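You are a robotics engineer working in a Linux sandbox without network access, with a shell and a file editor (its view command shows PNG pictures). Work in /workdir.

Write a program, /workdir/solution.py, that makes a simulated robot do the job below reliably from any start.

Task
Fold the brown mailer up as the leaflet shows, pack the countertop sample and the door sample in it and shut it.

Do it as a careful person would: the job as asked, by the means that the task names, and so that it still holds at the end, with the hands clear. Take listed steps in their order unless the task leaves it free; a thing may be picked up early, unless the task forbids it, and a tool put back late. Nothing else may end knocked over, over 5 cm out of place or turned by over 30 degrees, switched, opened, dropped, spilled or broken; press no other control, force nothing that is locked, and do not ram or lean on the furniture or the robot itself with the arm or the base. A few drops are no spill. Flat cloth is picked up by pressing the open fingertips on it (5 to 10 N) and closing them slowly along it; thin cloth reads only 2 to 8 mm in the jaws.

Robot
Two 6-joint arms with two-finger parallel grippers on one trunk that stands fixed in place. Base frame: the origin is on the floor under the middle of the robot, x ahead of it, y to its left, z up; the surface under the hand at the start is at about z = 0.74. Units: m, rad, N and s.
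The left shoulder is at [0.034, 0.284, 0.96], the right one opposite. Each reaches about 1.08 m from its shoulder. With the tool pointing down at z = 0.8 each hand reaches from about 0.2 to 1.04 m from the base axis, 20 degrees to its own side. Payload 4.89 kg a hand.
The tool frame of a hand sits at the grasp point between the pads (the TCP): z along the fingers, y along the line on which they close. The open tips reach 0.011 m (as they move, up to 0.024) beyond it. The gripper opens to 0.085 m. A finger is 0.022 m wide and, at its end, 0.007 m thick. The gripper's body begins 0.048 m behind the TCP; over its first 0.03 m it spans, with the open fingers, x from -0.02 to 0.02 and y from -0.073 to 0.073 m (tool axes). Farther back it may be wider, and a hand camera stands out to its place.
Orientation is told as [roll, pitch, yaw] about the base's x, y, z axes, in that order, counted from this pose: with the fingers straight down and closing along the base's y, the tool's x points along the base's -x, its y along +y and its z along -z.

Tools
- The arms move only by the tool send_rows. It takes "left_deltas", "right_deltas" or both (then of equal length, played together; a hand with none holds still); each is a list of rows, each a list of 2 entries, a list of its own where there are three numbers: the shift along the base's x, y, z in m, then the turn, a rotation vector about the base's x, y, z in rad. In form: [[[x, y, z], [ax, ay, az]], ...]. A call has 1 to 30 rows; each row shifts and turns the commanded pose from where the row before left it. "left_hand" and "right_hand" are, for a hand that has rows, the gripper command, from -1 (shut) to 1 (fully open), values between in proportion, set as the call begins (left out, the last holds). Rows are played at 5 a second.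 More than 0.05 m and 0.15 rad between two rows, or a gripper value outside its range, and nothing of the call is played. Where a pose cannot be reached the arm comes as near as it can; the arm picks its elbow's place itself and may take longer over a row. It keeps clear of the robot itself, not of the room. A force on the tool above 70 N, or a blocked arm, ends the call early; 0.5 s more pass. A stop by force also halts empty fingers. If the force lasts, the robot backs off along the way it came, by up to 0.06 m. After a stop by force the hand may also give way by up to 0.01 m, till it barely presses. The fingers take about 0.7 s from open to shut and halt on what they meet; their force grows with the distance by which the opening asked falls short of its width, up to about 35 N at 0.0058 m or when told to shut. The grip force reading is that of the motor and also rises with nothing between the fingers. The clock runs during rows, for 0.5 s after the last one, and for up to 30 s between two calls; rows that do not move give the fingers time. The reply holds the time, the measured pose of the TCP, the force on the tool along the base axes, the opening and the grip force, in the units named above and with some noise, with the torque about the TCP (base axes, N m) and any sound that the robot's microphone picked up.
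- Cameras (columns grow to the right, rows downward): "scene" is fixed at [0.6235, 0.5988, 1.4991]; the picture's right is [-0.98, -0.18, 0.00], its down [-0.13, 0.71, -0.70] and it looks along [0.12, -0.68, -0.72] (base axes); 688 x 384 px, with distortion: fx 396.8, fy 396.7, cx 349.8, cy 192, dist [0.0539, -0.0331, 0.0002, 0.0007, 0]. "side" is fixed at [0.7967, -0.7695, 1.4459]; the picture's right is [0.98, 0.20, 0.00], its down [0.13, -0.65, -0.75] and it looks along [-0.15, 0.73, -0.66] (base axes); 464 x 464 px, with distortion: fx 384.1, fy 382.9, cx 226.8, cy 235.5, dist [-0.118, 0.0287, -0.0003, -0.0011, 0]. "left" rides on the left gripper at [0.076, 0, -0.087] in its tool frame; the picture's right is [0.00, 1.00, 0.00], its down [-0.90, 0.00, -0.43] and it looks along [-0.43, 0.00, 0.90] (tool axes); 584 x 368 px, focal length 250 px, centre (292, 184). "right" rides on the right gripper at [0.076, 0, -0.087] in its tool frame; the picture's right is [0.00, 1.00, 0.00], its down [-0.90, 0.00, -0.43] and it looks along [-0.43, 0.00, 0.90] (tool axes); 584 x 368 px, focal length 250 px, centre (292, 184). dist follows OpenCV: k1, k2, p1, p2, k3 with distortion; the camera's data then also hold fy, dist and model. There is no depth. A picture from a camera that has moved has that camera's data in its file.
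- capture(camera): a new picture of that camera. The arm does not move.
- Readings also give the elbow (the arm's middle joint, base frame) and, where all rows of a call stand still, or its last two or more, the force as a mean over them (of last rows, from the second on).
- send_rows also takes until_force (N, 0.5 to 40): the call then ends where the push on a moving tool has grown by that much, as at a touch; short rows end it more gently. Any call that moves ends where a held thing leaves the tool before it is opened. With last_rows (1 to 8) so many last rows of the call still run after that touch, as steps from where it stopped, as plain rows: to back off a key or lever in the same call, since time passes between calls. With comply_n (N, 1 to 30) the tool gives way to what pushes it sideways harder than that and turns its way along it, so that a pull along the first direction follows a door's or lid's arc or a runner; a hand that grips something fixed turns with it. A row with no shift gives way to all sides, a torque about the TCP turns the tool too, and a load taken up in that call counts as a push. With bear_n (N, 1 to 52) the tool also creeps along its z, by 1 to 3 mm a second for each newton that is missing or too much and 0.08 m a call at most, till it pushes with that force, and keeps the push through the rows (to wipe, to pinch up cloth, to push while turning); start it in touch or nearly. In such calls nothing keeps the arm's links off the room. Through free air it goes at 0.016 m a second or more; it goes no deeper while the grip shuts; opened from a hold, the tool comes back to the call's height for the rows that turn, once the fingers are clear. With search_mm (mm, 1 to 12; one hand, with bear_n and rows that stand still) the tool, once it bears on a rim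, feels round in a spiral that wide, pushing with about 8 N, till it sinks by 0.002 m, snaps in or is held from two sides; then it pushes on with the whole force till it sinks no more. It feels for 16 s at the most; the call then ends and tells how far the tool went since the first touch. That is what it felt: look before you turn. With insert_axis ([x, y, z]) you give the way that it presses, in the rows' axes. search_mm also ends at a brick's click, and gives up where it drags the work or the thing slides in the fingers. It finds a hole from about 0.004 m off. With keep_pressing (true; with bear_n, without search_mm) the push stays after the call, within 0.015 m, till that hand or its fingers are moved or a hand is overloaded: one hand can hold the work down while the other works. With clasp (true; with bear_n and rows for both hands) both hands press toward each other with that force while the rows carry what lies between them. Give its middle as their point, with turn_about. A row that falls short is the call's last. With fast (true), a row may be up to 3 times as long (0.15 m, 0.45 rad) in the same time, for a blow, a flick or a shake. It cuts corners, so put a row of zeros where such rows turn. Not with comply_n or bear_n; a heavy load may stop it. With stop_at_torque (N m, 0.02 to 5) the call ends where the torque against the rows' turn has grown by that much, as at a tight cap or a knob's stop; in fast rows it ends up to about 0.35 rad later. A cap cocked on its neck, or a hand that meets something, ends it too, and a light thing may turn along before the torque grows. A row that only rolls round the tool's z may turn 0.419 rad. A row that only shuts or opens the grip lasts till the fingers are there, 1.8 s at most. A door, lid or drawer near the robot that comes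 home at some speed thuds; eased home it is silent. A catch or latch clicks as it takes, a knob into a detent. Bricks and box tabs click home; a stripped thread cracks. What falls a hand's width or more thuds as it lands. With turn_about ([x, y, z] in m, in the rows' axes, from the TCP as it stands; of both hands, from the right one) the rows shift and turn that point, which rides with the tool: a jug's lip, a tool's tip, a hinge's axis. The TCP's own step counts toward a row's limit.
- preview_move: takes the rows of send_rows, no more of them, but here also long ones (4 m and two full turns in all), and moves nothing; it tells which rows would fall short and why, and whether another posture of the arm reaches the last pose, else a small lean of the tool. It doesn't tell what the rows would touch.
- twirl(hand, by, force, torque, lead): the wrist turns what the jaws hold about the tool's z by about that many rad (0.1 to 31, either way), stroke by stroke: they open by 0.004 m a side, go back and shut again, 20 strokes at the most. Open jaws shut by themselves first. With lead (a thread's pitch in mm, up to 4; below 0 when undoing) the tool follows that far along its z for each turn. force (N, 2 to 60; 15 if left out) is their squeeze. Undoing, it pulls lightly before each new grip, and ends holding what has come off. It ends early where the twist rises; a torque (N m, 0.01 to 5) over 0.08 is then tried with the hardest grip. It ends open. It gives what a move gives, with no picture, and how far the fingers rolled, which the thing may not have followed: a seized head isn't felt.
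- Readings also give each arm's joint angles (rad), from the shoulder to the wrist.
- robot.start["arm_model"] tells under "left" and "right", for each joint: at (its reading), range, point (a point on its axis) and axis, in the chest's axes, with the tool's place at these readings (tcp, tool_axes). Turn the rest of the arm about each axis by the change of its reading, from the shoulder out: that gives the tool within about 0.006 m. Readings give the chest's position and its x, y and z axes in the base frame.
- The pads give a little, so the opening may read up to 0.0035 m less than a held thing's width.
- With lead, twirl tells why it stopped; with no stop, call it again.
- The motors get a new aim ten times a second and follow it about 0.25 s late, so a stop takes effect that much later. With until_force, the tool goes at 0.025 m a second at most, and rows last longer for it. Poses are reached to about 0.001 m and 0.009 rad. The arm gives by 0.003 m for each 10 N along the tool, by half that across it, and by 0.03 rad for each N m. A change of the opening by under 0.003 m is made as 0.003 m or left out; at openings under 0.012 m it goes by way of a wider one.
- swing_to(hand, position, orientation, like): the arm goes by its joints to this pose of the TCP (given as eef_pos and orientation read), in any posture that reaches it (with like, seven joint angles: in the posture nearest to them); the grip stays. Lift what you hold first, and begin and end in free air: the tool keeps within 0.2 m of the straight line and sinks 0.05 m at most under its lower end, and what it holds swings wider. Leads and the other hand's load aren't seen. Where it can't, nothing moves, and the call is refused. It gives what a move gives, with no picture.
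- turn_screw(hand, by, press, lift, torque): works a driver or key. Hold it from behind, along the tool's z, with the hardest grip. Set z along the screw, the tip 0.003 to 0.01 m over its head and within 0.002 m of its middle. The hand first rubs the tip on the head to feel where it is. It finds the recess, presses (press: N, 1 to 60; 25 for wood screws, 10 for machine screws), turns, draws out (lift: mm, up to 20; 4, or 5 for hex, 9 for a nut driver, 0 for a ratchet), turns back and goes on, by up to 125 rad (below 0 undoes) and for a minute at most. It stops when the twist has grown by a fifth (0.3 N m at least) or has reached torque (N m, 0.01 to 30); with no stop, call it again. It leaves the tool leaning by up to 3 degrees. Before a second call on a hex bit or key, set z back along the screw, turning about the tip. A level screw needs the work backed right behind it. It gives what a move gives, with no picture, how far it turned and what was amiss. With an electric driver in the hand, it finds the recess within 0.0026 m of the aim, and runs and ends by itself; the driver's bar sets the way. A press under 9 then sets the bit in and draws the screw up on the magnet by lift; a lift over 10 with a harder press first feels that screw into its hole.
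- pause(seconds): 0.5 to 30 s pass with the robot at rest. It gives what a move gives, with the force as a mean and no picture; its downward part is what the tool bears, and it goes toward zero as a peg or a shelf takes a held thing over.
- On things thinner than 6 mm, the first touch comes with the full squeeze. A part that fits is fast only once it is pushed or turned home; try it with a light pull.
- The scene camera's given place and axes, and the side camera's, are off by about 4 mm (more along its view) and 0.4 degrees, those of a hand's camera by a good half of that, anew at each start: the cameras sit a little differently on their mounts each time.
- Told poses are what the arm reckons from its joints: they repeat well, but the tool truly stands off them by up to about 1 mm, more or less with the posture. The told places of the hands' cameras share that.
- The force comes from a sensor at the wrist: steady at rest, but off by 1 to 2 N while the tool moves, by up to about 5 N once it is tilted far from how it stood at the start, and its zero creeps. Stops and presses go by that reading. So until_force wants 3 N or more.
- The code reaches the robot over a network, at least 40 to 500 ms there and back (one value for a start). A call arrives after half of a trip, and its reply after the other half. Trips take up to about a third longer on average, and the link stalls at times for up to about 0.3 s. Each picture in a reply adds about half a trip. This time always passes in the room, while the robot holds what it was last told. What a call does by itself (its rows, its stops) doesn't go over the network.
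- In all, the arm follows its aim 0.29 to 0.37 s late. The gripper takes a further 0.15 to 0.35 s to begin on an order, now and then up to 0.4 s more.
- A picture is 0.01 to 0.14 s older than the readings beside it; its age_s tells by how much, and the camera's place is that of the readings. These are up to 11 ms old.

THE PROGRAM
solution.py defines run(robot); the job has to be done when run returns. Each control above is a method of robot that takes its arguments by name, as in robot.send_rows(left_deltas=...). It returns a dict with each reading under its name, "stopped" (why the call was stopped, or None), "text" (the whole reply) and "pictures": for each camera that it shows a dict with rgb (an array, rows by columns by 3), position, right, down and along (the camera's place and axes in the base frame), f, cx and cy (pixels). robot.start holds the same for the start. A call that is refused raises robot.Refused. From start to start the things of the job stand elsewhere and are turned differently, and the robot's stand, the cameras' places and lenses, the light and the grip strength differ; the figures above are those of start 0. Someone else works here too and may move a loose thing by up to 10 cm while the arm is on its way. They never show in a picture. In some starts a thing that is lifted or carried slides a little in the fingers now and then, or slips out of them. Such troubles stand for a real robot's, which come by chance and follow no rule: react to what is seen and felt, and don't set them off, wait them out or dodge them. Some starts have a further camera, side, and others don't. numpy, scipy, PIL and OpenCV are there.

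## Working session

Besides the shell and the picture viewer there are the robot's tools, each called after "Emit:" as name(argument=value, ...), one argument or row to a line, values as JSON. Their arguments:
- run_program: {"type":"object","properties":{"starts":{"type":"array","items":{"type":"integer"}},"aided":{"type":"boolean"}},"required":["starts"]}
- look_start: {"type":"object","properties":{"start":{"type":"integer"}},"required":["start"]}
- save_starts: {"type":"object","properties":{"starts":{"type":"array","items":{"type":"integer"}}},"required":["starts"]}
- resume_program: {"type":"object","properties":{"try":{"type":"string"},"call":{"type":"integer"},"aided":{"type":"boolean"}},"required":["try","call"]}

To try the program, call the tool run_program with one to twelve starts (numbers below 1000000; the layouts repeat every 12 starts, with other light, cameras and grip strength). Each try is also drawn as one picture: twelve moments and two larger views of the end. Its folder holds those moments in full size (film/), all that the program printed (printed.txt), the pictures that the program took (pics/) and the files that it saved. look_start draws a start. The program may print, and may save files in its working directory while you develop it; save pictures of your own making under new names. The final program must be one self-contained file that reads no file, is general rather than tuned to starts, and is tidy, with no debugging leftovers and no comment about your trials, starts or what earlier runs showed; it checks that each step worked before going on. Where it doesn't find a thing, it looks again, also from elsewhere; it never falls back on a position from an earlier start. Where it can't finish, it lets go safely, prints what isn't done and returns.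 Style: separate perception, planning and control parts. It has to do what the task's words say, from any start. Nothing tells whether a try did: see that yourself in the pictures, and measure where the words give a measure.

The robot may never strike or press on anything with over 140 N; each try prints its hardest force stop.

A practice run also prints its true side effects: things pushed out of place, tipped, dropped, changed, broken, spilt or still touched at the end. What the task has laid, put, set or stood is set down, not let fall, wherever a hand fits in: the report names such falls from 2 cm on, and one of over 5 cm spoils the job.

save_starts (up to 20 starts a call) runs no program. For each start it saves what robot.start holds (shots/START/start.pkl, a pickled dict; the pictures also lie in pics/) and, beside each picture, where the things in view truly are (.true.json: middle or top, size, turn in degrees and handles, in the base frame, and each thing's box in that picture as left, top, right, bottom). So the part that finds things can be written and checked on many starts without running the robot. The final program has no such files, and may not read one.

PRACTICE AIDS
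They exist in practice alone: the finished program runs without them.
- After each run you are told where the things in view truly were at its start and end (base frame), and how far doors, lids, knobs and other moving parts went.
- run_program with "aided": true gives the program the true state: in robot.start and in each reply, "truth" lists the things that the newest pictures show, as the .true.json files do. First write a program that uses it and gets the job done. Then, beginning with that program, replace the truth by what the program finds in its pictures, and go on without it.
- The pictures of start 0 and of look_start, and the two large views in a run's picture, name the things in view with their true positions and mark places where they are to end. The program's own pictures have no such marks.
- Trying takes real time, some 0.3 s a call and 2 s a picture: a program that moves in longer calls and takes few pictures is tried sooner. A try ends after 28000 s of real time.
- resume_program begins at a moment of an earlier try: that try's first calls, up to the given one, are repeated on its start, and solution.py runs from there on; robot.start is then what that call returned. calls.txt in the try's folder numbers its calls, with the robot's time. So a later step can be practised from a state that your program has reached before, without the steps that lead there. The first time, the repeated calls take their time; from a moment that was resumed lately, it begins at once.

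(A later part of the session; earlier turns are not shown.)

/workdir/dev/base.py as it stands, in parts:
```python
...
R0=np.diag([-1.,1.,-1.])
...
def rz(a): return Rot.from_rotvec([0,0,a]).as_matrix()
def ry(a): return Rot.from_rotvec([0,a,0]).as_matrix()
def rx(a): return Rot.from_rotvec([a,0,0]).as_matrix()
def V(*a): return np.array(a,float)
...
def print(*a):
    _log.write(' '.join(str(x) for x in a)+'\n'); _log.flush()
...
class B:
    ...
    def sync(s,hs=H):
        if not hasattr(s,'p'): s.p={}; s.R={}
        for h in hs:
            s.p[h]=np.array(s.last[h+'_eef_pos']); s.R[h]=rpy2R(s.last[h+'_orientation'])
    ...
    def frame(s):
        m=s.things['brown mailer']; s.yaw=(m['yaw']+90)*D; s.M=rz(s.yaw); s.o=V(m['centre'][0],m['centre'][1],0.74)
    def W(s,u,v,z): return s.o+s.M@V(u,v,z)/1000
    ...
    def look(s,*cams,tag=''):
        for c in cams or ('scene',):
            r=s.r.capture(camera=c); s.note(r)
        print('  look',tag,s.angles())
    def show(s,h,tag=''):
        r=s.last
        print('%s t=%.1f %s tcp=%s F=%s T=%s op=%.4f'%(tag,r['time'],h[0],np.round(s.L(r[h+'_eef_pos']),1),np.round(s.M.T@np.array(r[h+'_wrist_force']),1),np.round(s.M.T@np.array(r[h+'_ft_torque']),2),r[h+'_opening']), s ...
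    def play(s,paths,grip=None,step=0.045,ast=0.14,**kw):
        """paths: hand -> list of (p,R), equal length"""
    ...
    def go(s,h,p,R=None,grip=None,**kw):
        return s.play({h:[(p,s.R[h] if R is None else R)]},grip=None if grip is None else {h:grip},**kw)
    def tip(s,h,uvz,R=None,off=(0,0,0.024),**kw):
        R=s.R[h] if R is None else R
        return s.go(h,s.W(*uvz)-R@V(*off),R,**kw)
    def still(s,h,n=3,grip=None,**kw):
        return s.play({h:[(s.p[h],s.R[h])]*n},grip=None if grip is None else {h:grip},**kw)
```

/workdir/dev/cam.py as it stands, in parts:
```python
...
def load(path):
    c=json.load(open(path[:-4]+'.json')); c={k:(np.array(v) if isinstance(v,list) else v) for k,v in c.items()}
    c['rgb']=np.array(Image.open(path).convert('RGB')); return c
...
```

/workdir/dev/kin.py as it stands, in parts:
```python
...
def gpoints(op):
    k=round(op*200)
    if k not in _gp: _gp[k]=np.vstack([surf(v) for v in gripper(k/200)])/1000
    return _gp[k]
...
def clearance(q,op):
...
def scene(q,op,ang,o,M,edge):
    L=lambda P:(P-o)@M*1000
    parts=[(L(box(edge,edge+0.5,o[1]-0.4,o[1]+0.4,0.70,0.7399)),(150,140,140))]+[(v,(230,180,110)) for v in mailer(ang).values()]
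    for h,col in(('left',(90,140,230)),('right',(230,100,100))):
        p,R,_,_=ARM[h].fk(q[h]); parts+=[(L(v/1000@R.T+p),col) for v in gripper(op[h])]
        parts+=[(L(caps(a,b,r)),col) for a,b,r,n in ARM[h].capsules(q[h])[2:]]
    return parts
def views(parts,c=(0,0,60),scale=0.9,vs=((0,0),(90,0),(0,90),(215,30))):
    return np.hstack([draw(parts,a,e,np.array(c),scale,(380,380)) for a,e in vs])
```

View /workdir/v/leaflet.png

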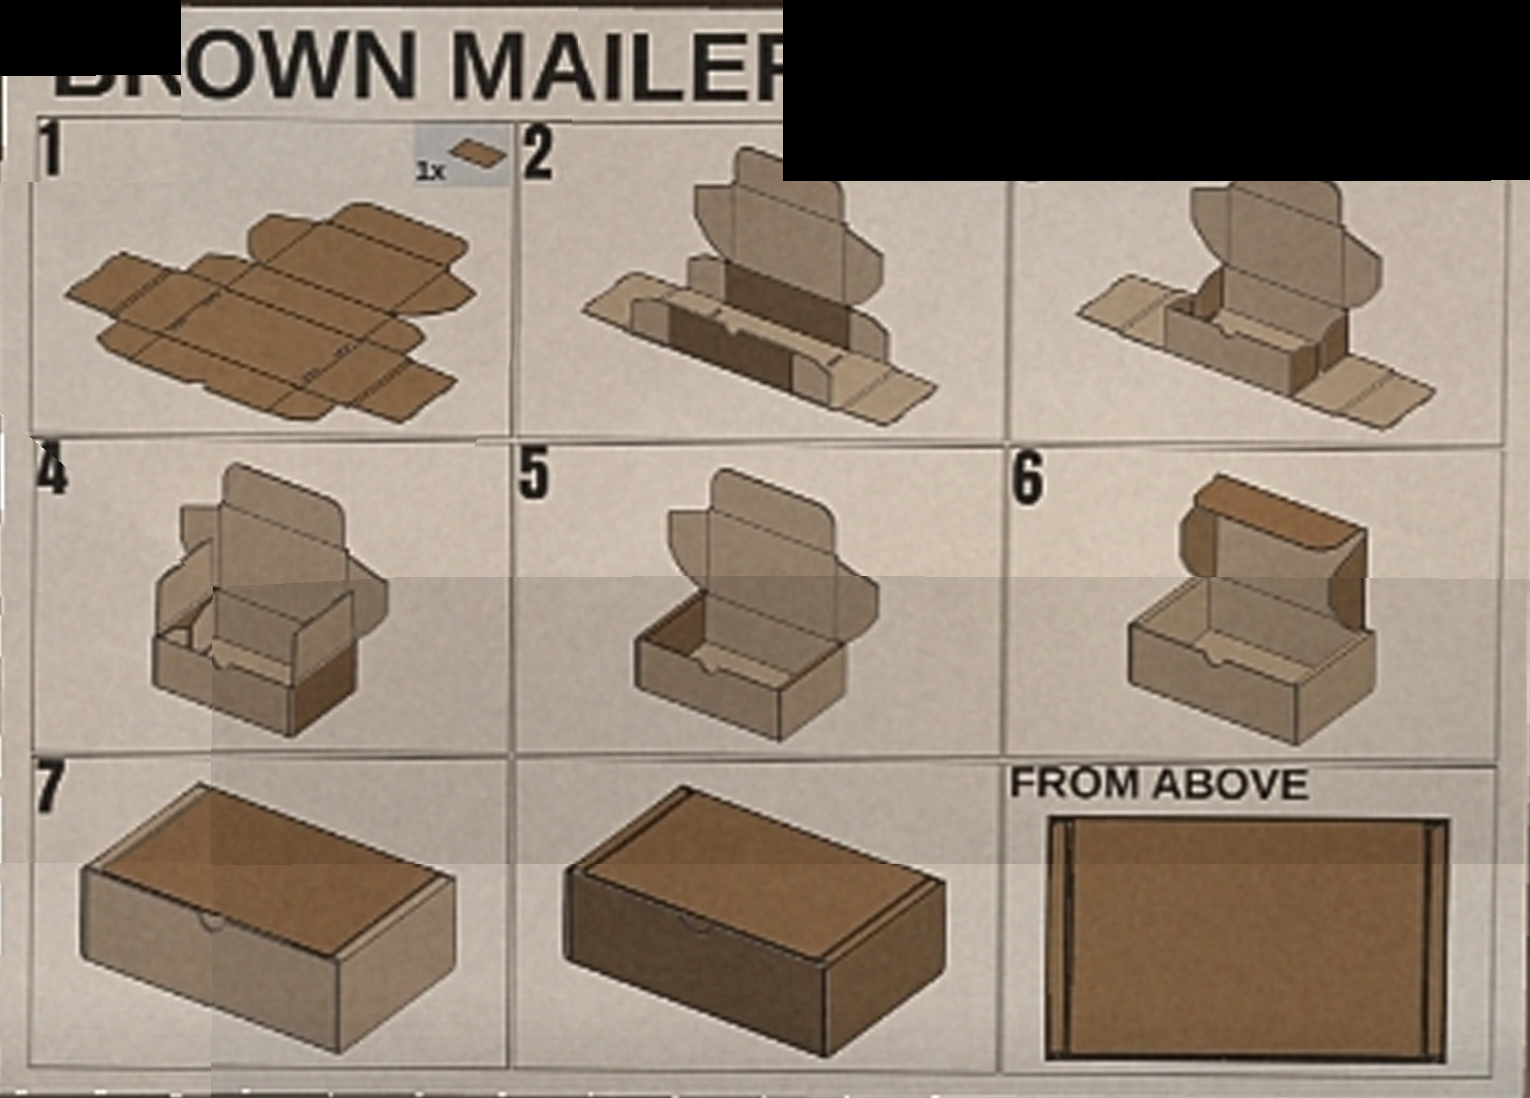

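View /workdir/v/blank.png

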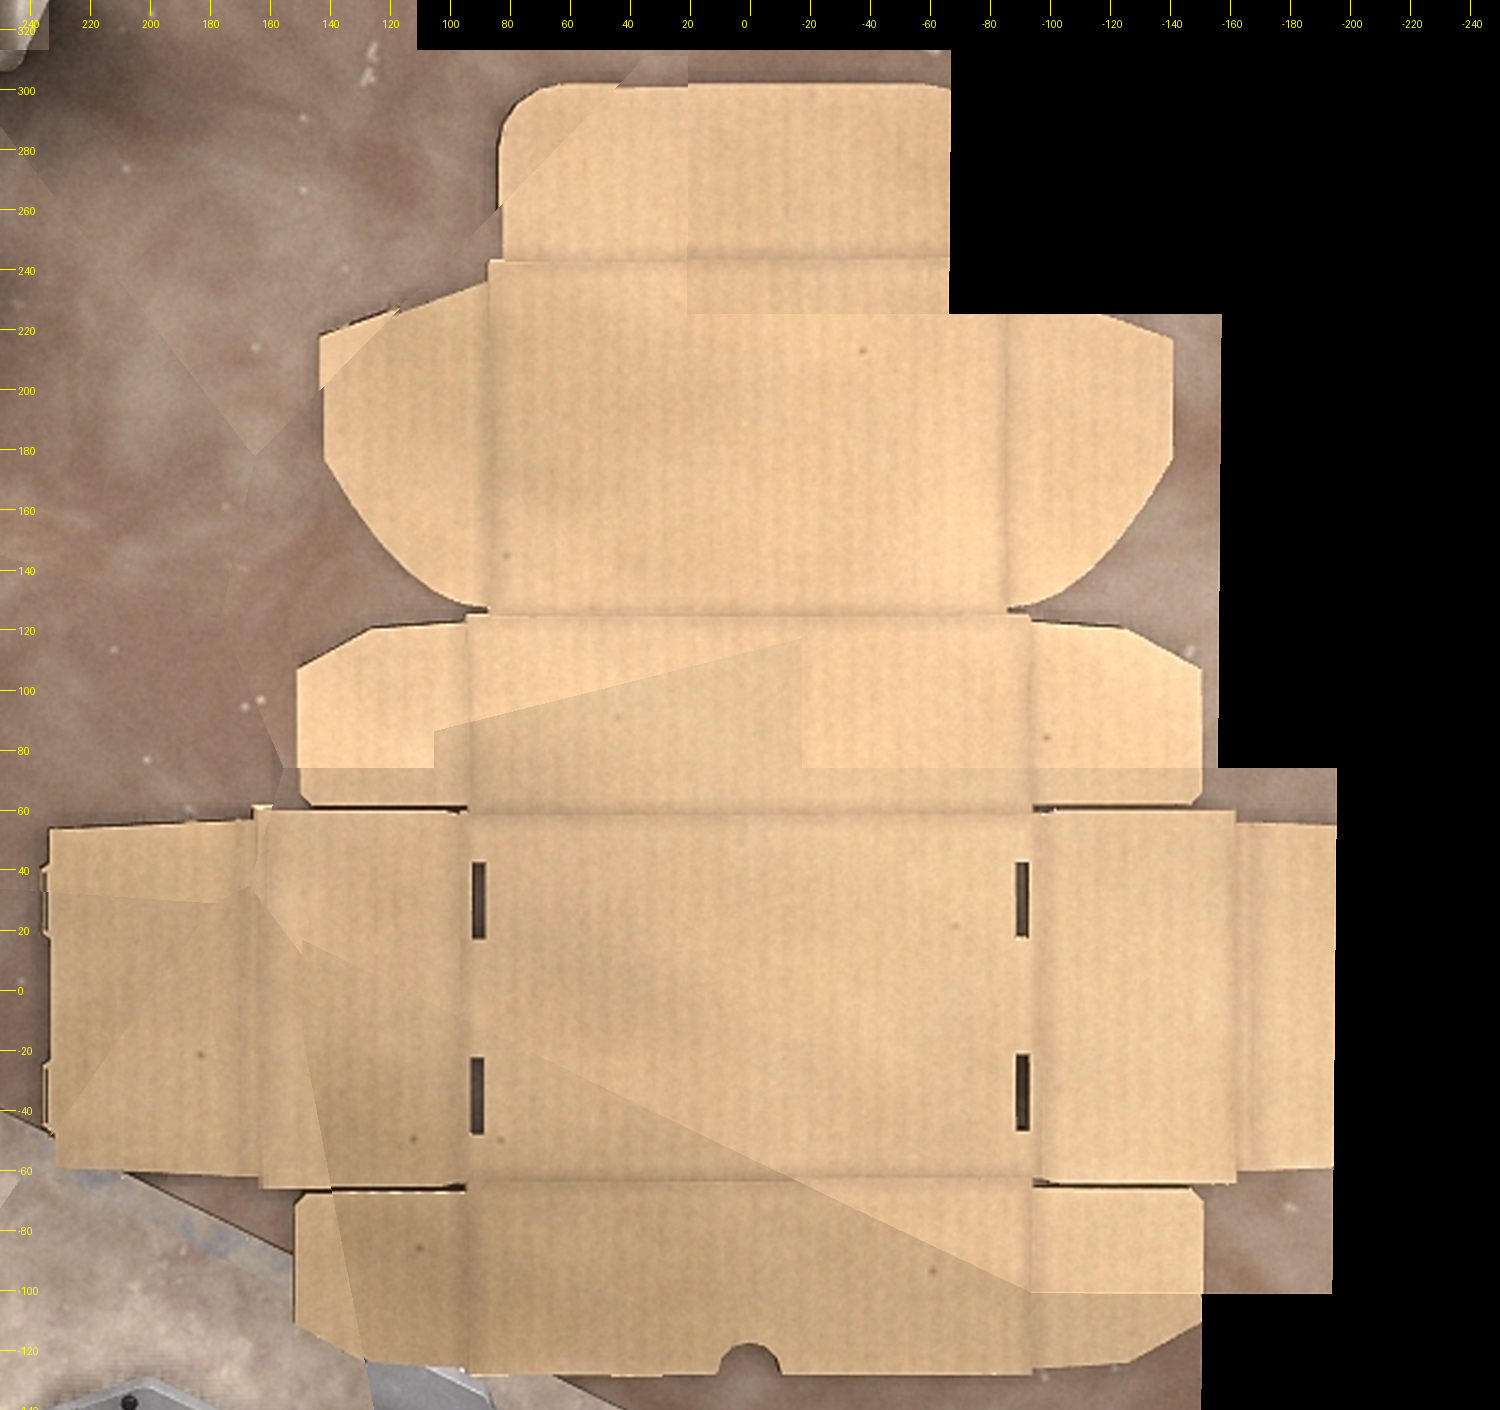

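```bash
cd /workdir && cat > dev/e5.py <<'EOF'
def run(robot):
    b=B(robot); b.look('scene'); b.frame()
    b.go('left',b.p['left']+V(0,0.15,0.05))
    h='right'
    def lift(dz=0.012):
        b.sync([h]); t=b.p[h]+V(0,0,dz)
        for k in range(3):
            if not b.go(h,t,step=0.006)['stopped']: break
    def drag(N,d,rot,step,R=None,uv=(0,0),**kw):
        b.frame(); R=b.M@R0 if R is None else R
        b.tip(h,(*uv,14),R,off=(0,0,.011)); b.tip(h,(*uv,4),R,off=(0,0,.011))
        b.still(h,5,bear_n=N,keep_pressing=True,**kw); b.sync([h]); b.show(h,'press %g'%N)
        b.go(h,b.p[h]+V(*d,0),rz(rot*D)@b.R[h],step=step,bear_n=N,**kw); b.show(h,' drag %s %s step %g'%(d,rot,step))
        lift()
    drag(3,(0,0.04),0,0.01)
    drag(20,(0,-0.04),0,0.01)
    drag(40,(0,0.04),0,0.01)
    drag(20,(0,-0.04),0,0.04)
    drag(20,(0,0.04),0,0.003)
    drag(20,(0,0),30,0.01)
    drag(20,(-0.04,0),0,0.01)
    drag(20,(-0.04,0),0,0.01,uv=(0,-190),R=b.M@rz(90*D)@R0)
    # tilted holder
    b.frame(); R=b.M@ry(-40*D)@R0
    b.tip(h,(0,0,60),off=(0,0,.011))
    b.tip(h,(-40,0,30),R,off=(0,0,.011)); b.tip(h,(-40,0,12),R,off=(0,0,.011))
    try:
        b.still(h,10,bear_n=30,keep_pressing=True,insert_axis=[0,0,-1]); b.show(h,'tilted'); print(b.last['text'])
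        b.go('left',b.p['left']+V(0,0.02,0)); b.show(h,'later')
    except robot.Refused as e: print('refused',e)
    lift(0.02)
    b.tip(h,(-40,0,15),R,off=(0,0,.011)); b.tip(h,(-40,0,-3),R,off=(0,0,.011),step=0.004); b.still(h); b.show(h,'pos press')
    for k in range(3):
        b.play({'left':[(b.p['left']+V(0,0.01,0),b.R['left'])],h:[(b.p[h],b.R[h])]}); b.show(h,'zero rows')
    b.go('left',b.p['left']+V(0,0.02,0)); b.show(h,'no rows')
    lift(0.05)
EOF
cat dev/base.py dev/e5.py > solution.py
```

```text
(no output)
```

Emit:
run_program(
  starts=[8],
  aided=true,
)

```text
start 8: the program ran to its end; ended at 90 s after 62 calls; force stops 1, the hardest at 70 N; side effects: none; picture: runs/012_start8/film.png
truly, at the start (base frame, m): brown mailer middle [0.672, 0.061, 0.741], turned -96.0 degrees; countertop sample middle [0.816, -0.162, 0.749], turned 26.0 degrees; brown mailer inside top [0.676, 0.06, 0.743], turned -96.0 degrees; door sample middle [0.698, -0.276, 0.749], turned -50.0 degrees; filter bowl middle [0.69, -0.6, 0.846], turned -90.0 degrees; brown mailer left front ear middle [0.593, 0.192, 0.741], turned to -0.0 degrees (shut 90.0, open 0.0); brown mailer front wall middle [0.579, 0.071, 0.741], turned to 0.0 degrees (shut 90.0, open 0.0); brown mailer left outer wall middle [0.686, 0.191, 0.741], turned to 0.0 degrees (shut 90.0, open 0.0); brown mailer left wall top middle [0.689, 0.227, 0.741], turned to 0.0 degrees (shut 90.0, open 0.0); brown mailer left inner wall middle [0.693, 0.262, 0.741], turned to 0.0 degrees (shut 90.0, open 0.0); brown mailer right front ear middle [0.567, -0.051, 0.741], turned to -0.0 degrees (shut 90.0, open 0.0); brown mailer right inner wall middle [0.651, -0.14, 0.741], turned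 to 0.0 degrees (shut 90.0, open 0.0); white insert cup middle [0.595, 0.41, 0.773], turned -92.0 degrees; brown mailer left back ear middle [0.777, 0.173, 0.741], turned to 0.0 degrees (shut 90.0, open 0.0); brown mailer back wall middle [0.766, 0.051, 0.741], turned to -0.0 degrees (shut 90.0, open 0.0); brown mailer right outer wall middle [0.658, -0.07, 0.741], turned to 0.0 degrees (shut 90.0, open 0.0)
truly, at the end (base frame, m): brown mailer middle [0.62, 0.057, 0.742], turned -96.0 degrees; countertop sample middle [0.816, -0.164, 0.749], turned 24.0 degrees; brown mailer inside top [0.624, 0.057, 0.743], turned -96.0 degrees; door sample middle [0.698, -0.276, 0.749], turned -50.0 degrees; brown mailer front wall middle [0.527, 0.067, 0.742], turned to 0.3 degrees (shut 90.0, open 0.0); brown mailer right front ear middle [0.515, -0.055, 0.742], turned to 0.6 degrees (shut 90.0, open 0.0); brown mailer left front ear middle [0.541, 0.189, 0.742], turned to 0.3 degrees (shut 90.0, open 0.0); brown mailer right outer wall middle [0.606, -0.073, 0.742], turned to 0.0 degrees (shut 90.0, open 0.0); brown mailer left outer wall middle [0.634, 0.187, 0.742], turned to 0.1 degrees (shut 90.0, open 0.0); brown mailer back wall middle [0.714, 0.047, 0.742], turned to -0.0 degrees (shut 90.0, open 0.0); brown mailer right wall top middle [0.602, -0.109, 0.742], turned to -0.1 degrees (shut 90.0, open 0.0); brown mailer left wall top middle [0.638, 0.223, 0.742], turned to -0.0 degrees (shut 90.0, open 0.0); brown mailer right back ear middle [0.699, -0.075, 0.742], turned to 0.5 degrees (shut 90.0, open 0.0); brown mailer left back ear middle [0.726, 0.169, 0.742], turned to 0.4 degrees (shut 90.0, open 0.0); brown mailer right inner wall middle [0.598, -0.144, 0.742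], turned to 0.1 degrees (shut 90.0, open 0.0); brown mailer left inner wall middle [0.642, 0.258, 0.742], turned to -0.0 degrees (shut 90.0, open 0.0)
truly, parts that move: brown mailer left front ear turns from 90 (shut) to 0 (open) degrees: -0 at the start, -0 to 0.4 on the way, 0.3 at the end; brown mailer front wall turns from 90 (shut) to 0 (open) degrees: 0 at the start, 0 to 0.4 on the way, 0.3 at the end; brown mailer left outer wall turns from 90 (shut) to 0 (open) degrees: 0 at the start, 0 to 0.6 on the way, 0.1 at the end; brown mailer left wall top turns from 90 (shut) to 0 (open) degrees: 0 at the start, -0.1 to 0 on the way, -0 at the end; brown mailer left inner wall turns from 90 (shut) to 0 (open) degrees: 0 at the start, -0.1 to 0 on the way, -0 at the end; brown mailer right front ear turns from 90 (shut) to 0 (open) degrees: -0 at the start, -0 to 0.7 on the way, 0.6 at the end; brown mailer right inner wall turns from 90 (shut) to 0 (open) degrees: 0 at the start, -0.1 to 0.5 on the way, 0.1 at the end; brown mailer left back ear turns from 90 (shut) to 0 (open) degrees: 0 at the start, 0 to 0.4 on the way, 0.4 at the end
```

```bash
cd /workdir && ./lg
```

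```text
/workdir/runs/012_start8
  look   | [0.672, 0.061, 0.741] -96.0 t0
press 3 t=9.1 r tcp=[ 0.1  0.7 13.6] F=[-0.4  0.3  2.9] T=[-0.07  0.    0.02] op=0.0851  | [0.672, 0.061, 0.741] -96.0 t0
 drag (0, 0.04) 0 step 0.01 t=10.6 r tcp=[-4.4 40.  13.6] F=[-0.7 -1.5  2.9] T=[-0.12  0.07 -0.04] op=0.0857  | [0.672, 0.073, 0.741] -97.0 t0
press 20 t=15.5 r tcp=[ 0.5  0.6 13.3] F=[-5.2 -4.1 19.8] T=[-0.12  0.1   0.01] op=0.0857  | [0.672, 0.073, 0.741] -97.0 t0
 drag (0, -0.04) 0 step 0.01 t=17.0 r tcp=[  5.9 -36.1  12.2] F=[-1.6  7.5 17.1] T=[0.42 0.11 0.  ] op=0.0868 Low=1 | [0.674, 0.055, 0.741] -96.0 t0
STOP stopped in row 3 (right hand): the held thing left the tool; the comma
press 40 t=22.8 r tcp=[-0.5  1.  12.8] F=[-11.8  -5.3  38.7] T=[-0.31  0.17  0.03] op=0.0860  | [0.674, 0.053, 0.741] -96.0 t0
STOP stopped in row 3 (right hand): the force on the tool passed its limit 
 drag (0, 0.04) 0 step 0.01 t=23.9 r tcp=[ 1.5  7.7 12.9] F=[-1.1  0.6  4.2] T=[0.03 0.   0.04] op=0.0860 RBe=0 RFe=1 Row=1 | [0.675, 0.056, 0.741] -96.0 t0
press 20 t=28.9 r tcp=[ 0.6 -0.2 13.1] F=[-6.  -3.6 21.1] T=[-0.26  0.05 -0.02] op=0.0857 RBe=0 RFe=1 Row=0 | [0.676, 0.056, 0.741] -96.0 t0
 drag (0, -0.04) 0 step 0.04 t=29.8 r tcp=[  5.3 -36.7  12.1] F=[-1.8  8.4 16.5] T=[0.2  0.08 0.  ] op=0.0868 RBe=0 RFe=0 | [0.678, 0.036, 0.741] -94.0 t0
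STOP stopped in row 3 (right hand): the held thing left the tool; the comma
press 20 t=35.6 r tcp=[ 0.3  0.  13.2] F=[-4.8 -3.2 18.9] T=[-0.12  0.17 -0.02] op=0.0857 RBe=0 RFe=0 | [0.678, 0.034, 0.741] -94.0 t0
 drag (0, 0.04) 0 step 0.003 t=39.2 r tcp=[-1.2 39.  12.2] F=[ 0.  -7.4 17.5] T=[-0.64 -0.04  0.  ] op=0.0868 RBe=0 RFe=1 Row=0 | [0.679, 0.055, 0.741] -95.0 t0
STOP stopped in row 3 (right hand): the held thing left the tool; the comma
press 20 t=45.0 r tcp=[ 0.3  0.7 12.9] F=[-2.7 -1.8 19.4] T=[-0.09  0.08  0.01] op=0.0857 RBe=0 RFe=1 | [0.678, 0.056, 0.741] -95.0 t0
 drag (0, 0) 30 step 0.01 t=46.5 r tcp=[ 1.4  1.2 10.8] F=[-2.5  0.2 18.6] T=[-0.12 -0.   -0.41] op=0.0879 RBe=0 RFe=1 | [0.678, 0.056, 0.741] -95.0 t0
STOP stopped in row 3 (right hand): the held thing left the tool; the comma
press 20 t=53.3 r tcp=[-0.6  0.1 13. ] F=[-5.5 -3.  20.1] T=[-0.18  0.05  0.  ] op=0.0857 RBe=0 RFe=1 | [0.678, 0.056, 0.741] -95.0 t0
 drag (-0.04, 0) 0 step 0.01 t=55.0 r tcp=[-35.9  -2.7  10.3] F=[ 6.8 -0.5 17. ] T=[-0.14  0.06 -0.02] op=0.0879 RBe=0 RFe=1 | [0.645, 0.057, 0.741] -95.0 t0
STOP stopped in row 3 (right hand): the held thing left the tool; the comma
press 20 t=63.3 r tcp=[   0.5 -190.    13.2] F=[-4.9 -2.6 20.1] T=[-0.04  0.2   0.  ] op=0.0857 RBe=0 RFe=1 Rlidwg=1 | [0.643, 0.057, 0.742] -95.0 t0
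 drag (-0.04, 0) 0 step 0.01 t=65.0 r tcp=[ -35.2 -193.    12.1] F=[ 7.4  1.  20.3] T=[ 0.   -0.26  0.  ] op=0.0868 RBe=0 RFe=1 Riw=0 Rlidwg=1 | [0.623, 0.057, 0.742] -96.0 t0
STOP stopped in row 3 (right hand): the held thing left the tool; the comma
tilted t=76.2 r tcp=[-47.    0.9  17.4] F=[-2.2 -0.9 30.3] T=[-0.59  0.15 -0.17] op=0.0857 RBe=0 RFe=1 | [0.62, 0.057, 0.741] -96.0 t0
time: 76.2
left_eef_pos: [0.5407, 0.2949, 1.1202]
left_orientation: [0.0, 0.0, 0.0]
left_wrist_force: [0.2, 0.5, 0.3]
left_mean force: [0.24, 0.38, 0.3]
left_ft_torque: [-0.04, 0.02, 0.0]
left_opening: 0.0851
left_finger_force: 0.0
left_joint angles: [-0.019, -0.03, 0.0, 1.658, 1.63, 1.571, -0.019]
left_elbow: [0.0478, 0.4131, 1.3849]
right_eef_pos: [0.5734, 0.0628, 0.7574]
right_orientation: [0.0, -0.709, -0.105]
right_wrist_force: [-2.3, -0.7, 30.3]
right_mean force: [-1.53, -0.44, 24.49]
right_still pressing with: 30
right_ft_torque: [-0.57, 0.21, -0.17]
right_opening: 0.0857
right_finger_force: 0.1
right_joint angles: [0.73, 0.867, 0.0, 1.773, 3.163, 2.073, 0.698]
right_elbow: [0.297, -0.1991, 1.235]
right joints allow a turn about the tool's z of: [2.269, -3.665]
chest position: [-0.0006, -0.0001, 0.9601]
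chest axes: [[1.0, 0.0, 0.0007], [0.0, 1.0, 0.0001], [-0.0007, -0.0001, 1.0]]
stops so far: 1, the hardest at 70 N
later t=78.0 r tcp=[-47.    0.9  17.4] F=[-2.2 -0.6 30.4] T=[-0.61  0.15 -0.17] op=0.0857 RBe=0 RFe=1 | [0.62, 0.057, 0.741] -96.0 t0
SHORT right 0.014713938969562098 ["right joints allow a turn about the tool's z of: [2.269, -3.665]", 'stops so far: 1, the hardest at 70 N']
SHORT right 0.011692084905776251 ["right joints allow a turn about the tool's z of: [2.269, -3.665]", 'stops so far: 1, the hardest at 70 N']
SHORT right 0.011692084905776251 ['left_mean force: [0.09, 0.56, 0.2]', 'right_mean force: [-1.88, -2.9, 52.67]', "right joints allow a turn about the tool's z of: [2.269, -3.665]", 'stops so far: 1, the hardest at 70 N']
pos press t=83.5 r tcp=[-46.8   0.6  17.1] F=[-1.7 -3.1 52.5] T=[-0.68  0.18 -0.1 ] op=0.0860 RBe=0 RFe=1 | [0.62, 0.057, 0.741] -96.0 t0
SHORT right 0.011692084905776251 ["left joints allow a turn about the tool's z of: [2.967, -3.142]", "right joints allow a turn about the tool's z of: [2.269, -3.665]", 'stops so far: 1, the hardest at 70 N']
zero rows t=84.4 r tcp=[-46.8   0.6  17.1] F=[-1.3 -3.3 53. ] T=[-0.64  0.23 -0.11] op=0.0860 RBe=0 RFe=1 | [0.62, 0.057, 0.741] -96.0 t0
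SHORT right 0.011692084905776251 ["left joints allow a turn about the tool's z of: [2.967, -3.142]", "right joints allow a turn about the tool's z of: [2.269, -3.665]", 'stops so far: 1, the hardest at 70 N']
zero rows t=85.4 r tcp=[-46.8   0.6  17.1] F=[-1.3 -3.  52.7] T=[-0.67  0.19 -0.14] op=0.0860 RBe=0 RFe=1 | [0.62, 0.057, 0.741] -96.0 t0
SHORT right 0.011692084905776251 ["left joints allow a turn about the tool's z of: [2.793, -3.142]", "right joints allow a turn about the tool's z of: [2.269, -3.665]", 'stops so far: 1, the hardest at 70 N']
zero rows t=86.3 r tcp=[-46.8   0.6  17.1] F=[-1.9 -3.3 52.6] T=[-0.67  0.21 -0.09] op=0.0860 RBe=0 RFe=1 | [0.62, 0.057, 0.741] -96.0 t0
no rows t=87.3 r tcp=[-46.9   0.7  17. ] F=[-1.7 -4.4 53.3] T=[-0.64  0.22 -0.05] op=0.0860 RBe=0 RFe=1 | [0.62, 0.057, 0.741] -96.0 t0
SHORT right 0.025459968578142523 ["right joints allow a turn about the tool's z of: [2.269, -3.665]", 'stops so far: 1, the hardest at 70 N']
```

```bash
cd /workdir
python3 - <<'EOF'
import pickle,numpy as np
ST=pickle.load(open('/workdir/shots/0/start.pkl','rb'))
for h in('left','right'):
    m=ST['arm_model'][h]; print(h,m['at'],m['range'])
print([k for k in ST])
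EOF
cat > dev/dry.py <<'EOF'
"""Dry run: python3 dev/dry.py script.py x y yaw edge [tags]  -> clearances, v/dry.png"""
import sys,os; sys.path.insert(0,'/workdir/dev')
import numpy as np, cv2, kin
from scipy.spatial.transform import Rotation as Rot
R0=np.diag([-1.,1,-1])
class Dry:
    class Refused(Exception): pass
    dry=True
    def __init__(s,x,y,yaw,edge):
        s.q={h:kin.ARM[h].q0.copy() for h in kin.ARM}; s.op={h:0.085 for h in s.q}; s.t=0; s.pics=[]; s.worst=(9,''); s.own=(9,''); s.tab=9; s.err=0; s.dq=0
        s.o=np.array([x,y,0.74]); s.yaw=yaw; s.edge=edge; s.cmd={h:kin.ARM[h].fk(s.q[h])[:2] for h in s.q}; s.start=s.reply(); s.want=None
    def reply(s):
        r={'time':s.t,'stopped':None,'text':'','truth':[{'name':'brown mailer','centre':list(s.o),'yaw':s.yaw-90,'tilt':0}]}
        for h in s.q:
            p,R=s.cmd[h]; r[h+'_eef_pos']=p.copy(); r[h+'_orientation']=Rot.from_matrix(R@R0).as_euler('xyz'); r[h+'_opening']=s.op[h]
            r[h+'_wrist_force']=r[h+'_ft_torque']=np.zeros(3); r[h+'_finger_force']=0; r[h+'_joint angles']=np.insert(s.q[h],2,0)
        return r
    def capture(s,camera): return {'truth':s.reply()['truth']}
    def pause(s,seconds): return s.reply()
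    def send_rows(s,**a):
        n=max(len(a.get(h+'_deltas',[])) for h in s.q)
        for h in s.q:
            if h+'_hand' in a: s.op[h]=(a[h+'_hand']+1)*0.0425
        for i in range(n):
            for h in s.q:
                if h+'_deltas' in a:
                    d,w=a[h+'_deltas'][i]; assert np.linalg.norm(d)<=0.0501 and np.linalg.norm(w)<=0.42
                    p,R=s.cmd[h]; s.cmd[h]=(p+d,Rot.from_rotvec(w).as_matrix()@R)
                    q,e=kin.ARM[h].ik(*s.cmd[h],s.q[h]); s.dq=max(s.dq,np.abs(q-s.q[h]).max()); s.q[h]=q; s.err=max(s.err,e)
            if i%2==0 or i==n-1:
                c,o,S,G=kin.clearance(s.q,s.op); s.worst=min(s.worst,c); s.own=min(s.own,o)
                for h in s.q:
                    g=G[h][(kin.gpoints(s.op[h])[:,2]<-0.015)&(G[h][:,0]>s.edge)]; k=S[h][0][S[h][0][:,0]+S[h][0][:,3]>s.edge]
                    s.tab=min([s.tab]+list(g[:,2]-0.74)+list(k[:,2]-k[:,3]-0.74))
        s.t+=n*0.2+0.7; return s.reply()
    def snap(s,tag,ang):
        sys.stdout.write('%-22s arms %4.0f %-14s own %4.0f table %4.0f ikerr %.3f dq %.2f q5 %.2f %.2f q6 %.2f %.2f\n'%(tag,s.worst[0]*1e3,s.worst[1],s.own[0]*1e3,min(s.tab*1e3,999),s.err,s.dq,s.q['left'][4],s.q['right'][4],s.q['left'][5],s.q['right'][5]))
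        s.worst=(9,''); s.own=(9,''); s.tab=9; s.err=0; s.dq=0
        if tag in s.want:
            im=kin.views(kin.scene(s.q,s.op,ang,s.o,Rot.from_euler('z',s.yaw,degrees=True).as_matrix(),s.edge)); cv2.putText(im,tag,(5,18),0,0.6,(0,0,0),1); s.pics.append(im)
if __name__=='__main__':
    os.chdir('/tmp'); d=Dry(*map(float,sys.argv[2:6])); d.want=sys.argv[6:]; g={}
    exec(open('/workdir/'+sys.argv[1]).read(),g); g['run'](d)
    if d.pics: cv2.imwrite('/workdir/v/dry.png',np.vstack(d.pics)[:,:,::-1])
EOF
cat > dev/base2.py <<'EOF'
def aim(az,el,roll=0):
    return rz(az*D)@ry((el-90)*D)@R0@rz(roll*D)
def tipz(op):
    y=op*500-5.5; return 11+np.sqrt(57.5**2-y*y)-44
def gcmd(mm): return mm/42.5-1
def unit(a): return a/np.linalg.norm(a)
class C(B):
    ang={}
    def __init__(s,robot):
        super().__init__(robot); s.dry=getattr(robot,'dry',False); s.op={h:s.last[h+'_opening']*1000 for h in H}
    def mark(s,tag,*hs,**ang):
        s.ang={**s.ang,**ang}
        if s.dry: s.r.snap(tag,s.ang)
        else:
            for h in hs: s.show(h,tag)
    def pose(s,uvz,R,off=(0,0,24.2)):
        R=s.M@R; return (s.W(*uvz)-R@V(*off)/1000,R)
    def run(s,paths,op=None,step=0.045,ast=0.14,**kw):
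        """like play, but goes on after the false 'left the tool' stop"""
        g=None if op is None else {h:gcmd(o) for h,o in op.items()}
        if op: s.op.update(op)
        for k in range(3):
            r=s.play(paths,g,step,ast,**kw)
            if not(r['stopped'] and 'left the tool' in r['stopped']): return r
            h=next(iter(paths)); i=int(np.argmin([np.linalg.norm(p-s.p[h]) for p,R in paths[h]])); paths={h:v[i:] for h,v in paths.items()}
        return r
    def to(s,h,*poses,op=None,**kw): return s.run({h:list(poses)},None if op is None else {h:op},**kw)
    def rel(s,h,d,**kw): return s.to(h,(s.p[h]+s.M@V(*d)/1000,s.R[h]),**kw)
    def low(s,R,op):
        """offset of the fingertips' middle and how far the lowest corner lies under it"""
        z=tipz(op/1000); return V(0,0,z), 11*abs(R[2,0])+(op/2+7)*abs(R[2,1])
    def tips(s,u,v,z,R,op):
        off,d=s.low(R,op); return s.pose((u,v,z+d),R,off)
    def hold(s,h,N=30):
        s.still(h,7,bear_n=N,keep_pressing=True,insert_axis=[0,0,-1]); s.sync([h])
    def release(s,h,dz=15):
        s.sync([h]); s.rel(h,(0,0,dz),step=0.008)
    def push(s,P,n,R,op=0):
        """closed fingertip touching the face at P, whose normal n points at the finger"""
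        return s.pose(V(*P)+n*(1.4+11*abs(n@R[:,0])+(op/2+7)*abs(n@R[:,1])),R,(0,0,tipz(op/1000)))
EOF
cat > dev/steps.py <<'EOF'
def drag_to(b,x,y,h='right'):
    for k in range(5):
        b.look('scene'); b.frame(); d=V(x,y,0.74)-b.o
        if np.linalg.norm(d)<0.004 or b.dry: break
        m=d*V(1.3,2,0); m*=min(1,0.08/np.linalg.norm(m)); u=-b.M.T@(m-d)*500*0
        b.to(h,b.tips(0,0,20,R0,85),b.tips(0,0,4,R0,85),op=85); b.hold(h,15)
        b.to(h,(b.p[h]+m,b.R[h]),step=0.01,bear_n=15); b.release(h)
def back_wall(b):
    RH=aim(0,50); RW=aim(-90,40,90)
    b.run({'right':[b.tips(-112,-10,60,RH,85)],'left':[b.tips(195,200,120,RW,0)]},{'right':85,'left':0})
    b.run({'right':[b.tips(-112,-10,8,RH,85)],'left':[b.tips(195,165,3,RW,0)]})
    b.to('right',b.tips(-112,-10,-3.5,RH,85),step=0.003); b.mark('seesaw','right')
    b.to('left',b.tips(195,118,2,RW,0),step=0.015); b.mark('under','left')
    b.to('right',b.tips(-112,-10,18,RH,85),step=0.004); b.mark('let go','right')
    b.to('right',b.tips(-36,-10,25,RH,85),b.tips(-36,-10,4,RH,85),step=0.02); b.hold('right'); b.mark('hold','right')
    def at(a):
        d=V(np.cos(a*D),0,np.sin(a*D)); n=V(np.sin(a*D),0,-np.cos(a*D))
        return b.push(V(61.5,118,1.4)+130*d,n,RW)
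    for a0,a1 in((15,45),(45,90),(90,125),(125,142)):
        b.to('left',*[at(a) for a in np.linspace(a0,a1,6)]); b.mark('back %d'%a1,'left',Bw=min(a1,135))
    b.to('left',*[at(a) for a in np.linspace(142,55,10)]); b.rel('left',(0,70,40)); b.mark('back done','left',Bw=70)
    b.release('right'); b.rel('right',(0,0,90))
def front_wall(b):
    b.frame(); RW=aim(20,35)
    b.run({'left':[b.tips(100,260,200,aim(-90,70,90),0),b.tips(0,160,160,R0,85)],'right':[b.tips(-100,-60,120,RW,0),b.tips(-170,-70,40,RW,0)]},{'right':0,'left':85})
    RH=rx(-15*D)@rz(0)@R0
    b.to('left',b.tips(20,35,130,R0,85),b.tips(20,35,4,R0,85)); b.hold('left'); b.mark('hold2','left')
    def at(a,r):
        d=V(-np.cos(a*D),0,np.sin(a*D)); n=V(-np.sin(a*D),0,-np.cos(a*D))
        return b.push(V(-61.5,-45,1.4)+r*d,n,RW)
    b.to('right',b.tips(-160,-55,-32,RW,0),b.tips(-110,-45,-32,RW,0),step=0.02); b.mark('below','right')
    for a0,a1 in((0,45),(45,90),(90,137)):
        b.to('right',*[at(a,48) for a in np.linspace(a0,a1,7)]); b.mark('front %d'%a1,'right',Fw=a1)
    b.to('right',*[at(a,48) for a in np.linspace(137,50,8)]); b.rel('right',(-30,-10,40)); b.mark('front done','right',Fw=72)
    b.release('left'); b.rel('left',(-10,0,110))
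EOF
cat > dev/e6.py <<'EOF'
def run(robot):
    b=C(robot); b.look('scene'); b.frame()
    b.go('left',b.p['left']+V(0,0.15,0.05))
    drag_to(b,0.606,0.07); b.mark('placed')
    back_wall(b); front_wall(b); b.look('scene','side')
EOF
cat > mk <<'EOF'
#!/bin/bash
cd /workdir; cat dev/base.py dev/base2.py dev/steps.py dev/$1.py > solution.py
EOF
chmod +x mk; ./mk e6; time python3 dev/dry.py solution.py 0.606 0.07 -5 0.516 under "back 142" below "front 137"
```

```text
left [0.18937, 0.09599, 0.0, 1.88705, 1.98304, 1.57027, 0.18902] [[-2.96706, 2.96706], [-1.65806, 1.95477], [0.0, 0.0], [0.03491, 2.86234], [-1.15192, 4.76475], [-2.96706, 2.96706], [-3.05433, 3.05433]]
right [-0.08255, 0.02496, 0.0, 1.93016, 1.95477, 1.57097, -0.08116] [[-2.96706, 2.96706], [-1.65806, 1.95477], [0.0, 0.0], [0.03491, 2.86234], [-1.15192, 4.76475], [-2.96706, 2.96706], [-3.05433, 3.05433]]
['stopped', 'text', 'time', 'left_eef_pos', 'left_orientation', 'left_wrist_force', 'left_ft_torque', 'left_opening', 'left_finger_force', 'left_joint angles', 'left_elbow', 'right_eef_pos', 'right_orientation', 'right_wrist_force', 'right_ft_torque', 'right_opening', 'right_finger_force', 'right_joint angles', 'right_elbow', 'chest position', 'chest axes', 'pictures', 'arm_model']
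placed                 arms  409 grip-grip      own  103 table  275 ikerr 0.000 dq 0.08 q5 1.57 1.57 q6 -0.13 -0.08
seesaw                 arms  157 upper-w3       own   66 table   16 ikerr 0.000 dq 0.18 q5 0.74 2.11 q6 2.75 0.80
under                  arms  157 upper-w3       own   66 table   15 ikerr 0.000 dq 0.02 q5 0.72 2.11 q6 2.83 0.80
let go                 arms  149 upper-w3       own   66 table   15 ikerr 0.000 dq 0.01 q5 0.72 2.11 q6 2.83 0.80
hold                   arms  156 upper-w3       own   67 table   15 ikerr 0.000 dq 0.03 q5 0.72 2.06 q6 2.83 0.69
back 45                arms  193 upper-w3       own   69 table   27 ikerr 0.000 dq 0.04 q5 0.72 2.06 q6 2.82 0.69
back 90                arms  150 grip-grip      own   69 table   27 ikerr 0.000 dq 0.07 q5 0.73 2.06 q6 2.78 0.69
back 125               arms   90 grip-grip      own   69 table   27 ikerr 0.000 dq 0.05 q5 0.74 2.06 q6 2.73 0.69
back 142               arms   63 grip-grip      own   69 table   27 ikerr 0.000 dq 0.02 q5 0.75 2.06 q6 2.71 0.69
back done              arms   63 grip-grip      own   69 table   27 ikerr 0.000 dq 0.10 q5 0.75 2.06 q6 2.68 0.69
hold2                  arms  129 grip-grip      own   69 table   34 ikerr 3.057 dq 3.04 q5 1.57 2.03 q6 0.21 0.36
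below                  arms  116 grip-grip      own   70 table   34 ikerr 0.000 dq 0.06 q5 1.57 1.98 q6 0.21 0.31
front 45               arms   88 grip-grip      own   75 table   34 ikerr 0.000 dq 0.04 q5 1.57 1.97 q6 0.21 0.30
front 90               arms   58 grip-grip      own   76 table   34 ikerr 0.000 dq 0.01 q5 1.57 1.93 q6 0.21 0.26
front 137              arms   36 grip-grip      own   79 table   34 ikerr 0.000 dq 0.01 q5 1.57 1.88 q6 0.21 0.22
front done             arms   36 grip-grip      own   74 table   34 ikerr 0.000 dq 0.06 q5 1.57 2.00 q6 0.21 0.32
real	0m3.380s
user	0m3.452s
sys	0m0.080s
```

View /workdir/v/dry.png

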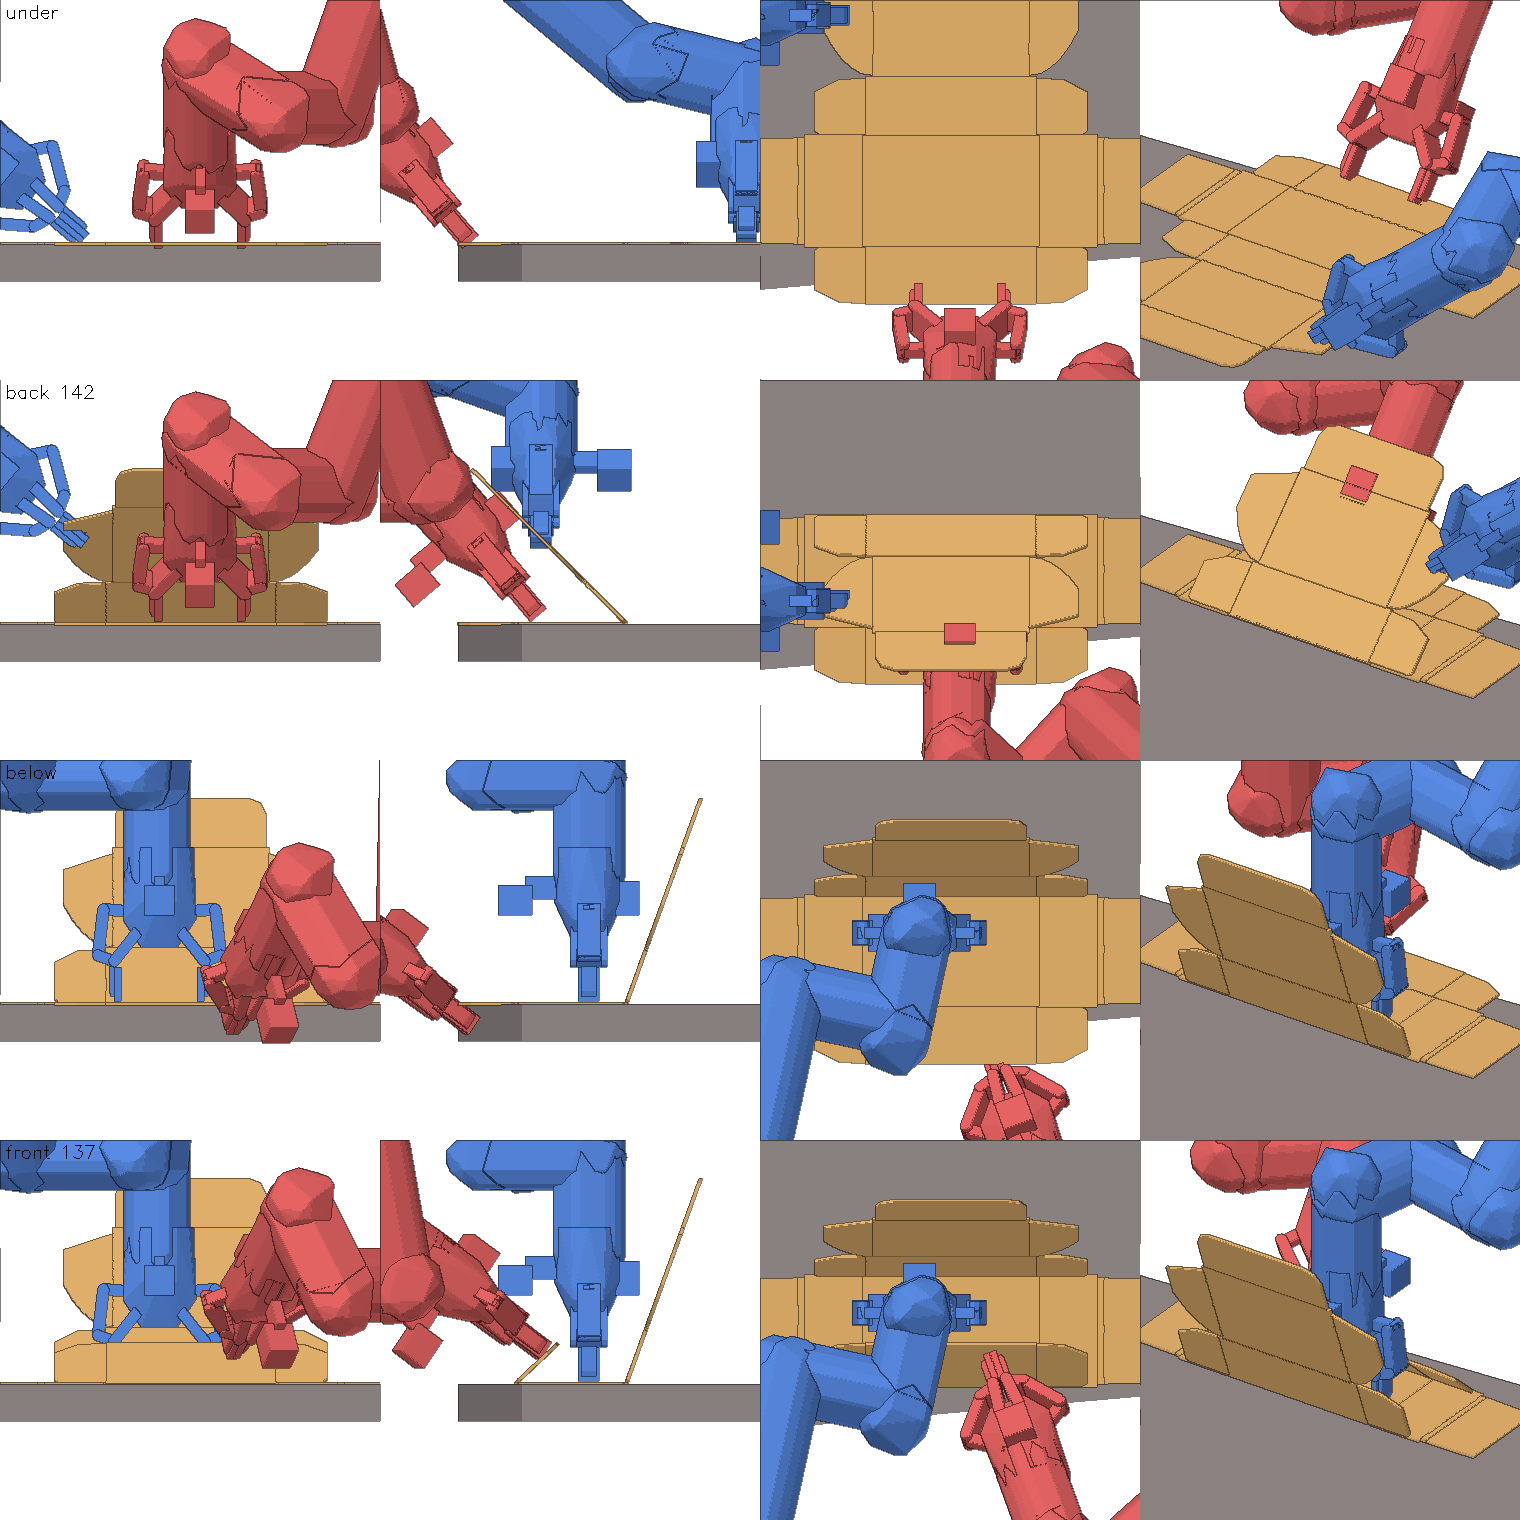

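```bash
cd /workdir && sed -i 's/RH=aim(0,50); RW=aim(-90,40,90)/RH=aim(0,42); RW=aim(-90,40,-90)/; s/aim(-90,70,90),0),b.tips(0,160/aim(-90,70,-90),0),b.tips(0,160/' dev/steps.py && ./mk e6 && python3 dev/dry.py solution.py 0.606 0.07 -5 0.516
```

```text
placed                 arms  409 grip-grip      own  103 table  275 ikerr 0.000 dq 0.08 q5 1.57 1.57 q6 -0.13 -0.08
seesaw                 arms  151 upper-w3       own   57 table   16 ikerr 0.000 dq 0.17 q5 0.74 2.23 q6 -0.40 0.77
under                  arms  156 upper-w3       own   57 table   15 ikerr 0.000 dq 0.02 q5 0.72 2.23 q6 -0.31 0.77
let go                 arms  147 upper-w3       own   57 table   15 ikerr 0.000 dq 0.01 q5 0.72 2.23 q6 -0.31 0.77
hold                   arms  154 upper-w3       own   59 table   15 ikerr 0.000 dq 0.03 q5 0.72 2.17 q6 -0.31 0.66
back 45                arms  192 upper-w3       own   63 table   23 ikerr 0.000 dq 0.04 q5 0.72 2.17 q6 -0.32 0.66
back 90                arms  157 grip-grip      own   63 table   23 ikerr 0.000 dq 0.07 q5 0.73 2.17 q6 -0.36 0.66
back 125               arms   95 grip-grip      own   63 table   23 ikerr 0.000 dq 0.05 q5 0.74 2.17 q6 -0.41 0.66
back 142               arms   67 grip-grip      own   63 table   23 ikerr 0.000 dq 0.02 q5 0.75 2.17 q6 -0.43 0.66
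back done              arms   67 grip-grip      own   63 table   23 ikerr 0.000 dq 0.10 q5 0.75 2.17 q6 -0.46 0.66
hold2                  arms  129 grip-grip      own   63 table   30 ikerr 0.000 dq 0.15 q5 1.57 2.03 q6 0.21 0.36
below                  arms  116 grip-grip      own   70 table   34 ikerr 0.000 dq 0.06 q5 1.57 1.98 q6 0.21 0.31
front 45               arms   88 grip-grip      own   75 table   34 ikerr 0.000 dq 0.04 q5 1.57 1.97 q6 0.21 0.30
front 90               arms   58 grip-grip      own   76 table   34 ikerr 0.000 dq 0.01 q5 1.57 1.93 q6 0.21 0.26
front 137              arms   36 grip-grip      own   79 table   34 ikerr 0.000 dq 0.01 q5 1.57 1.88 q6 0.21 0.22
front done             arms   36 grip-grip      own   74 table   34 ikerr 0.000 dq 0.06 q5 1.57 2.00 q6 0.21 0.32
```

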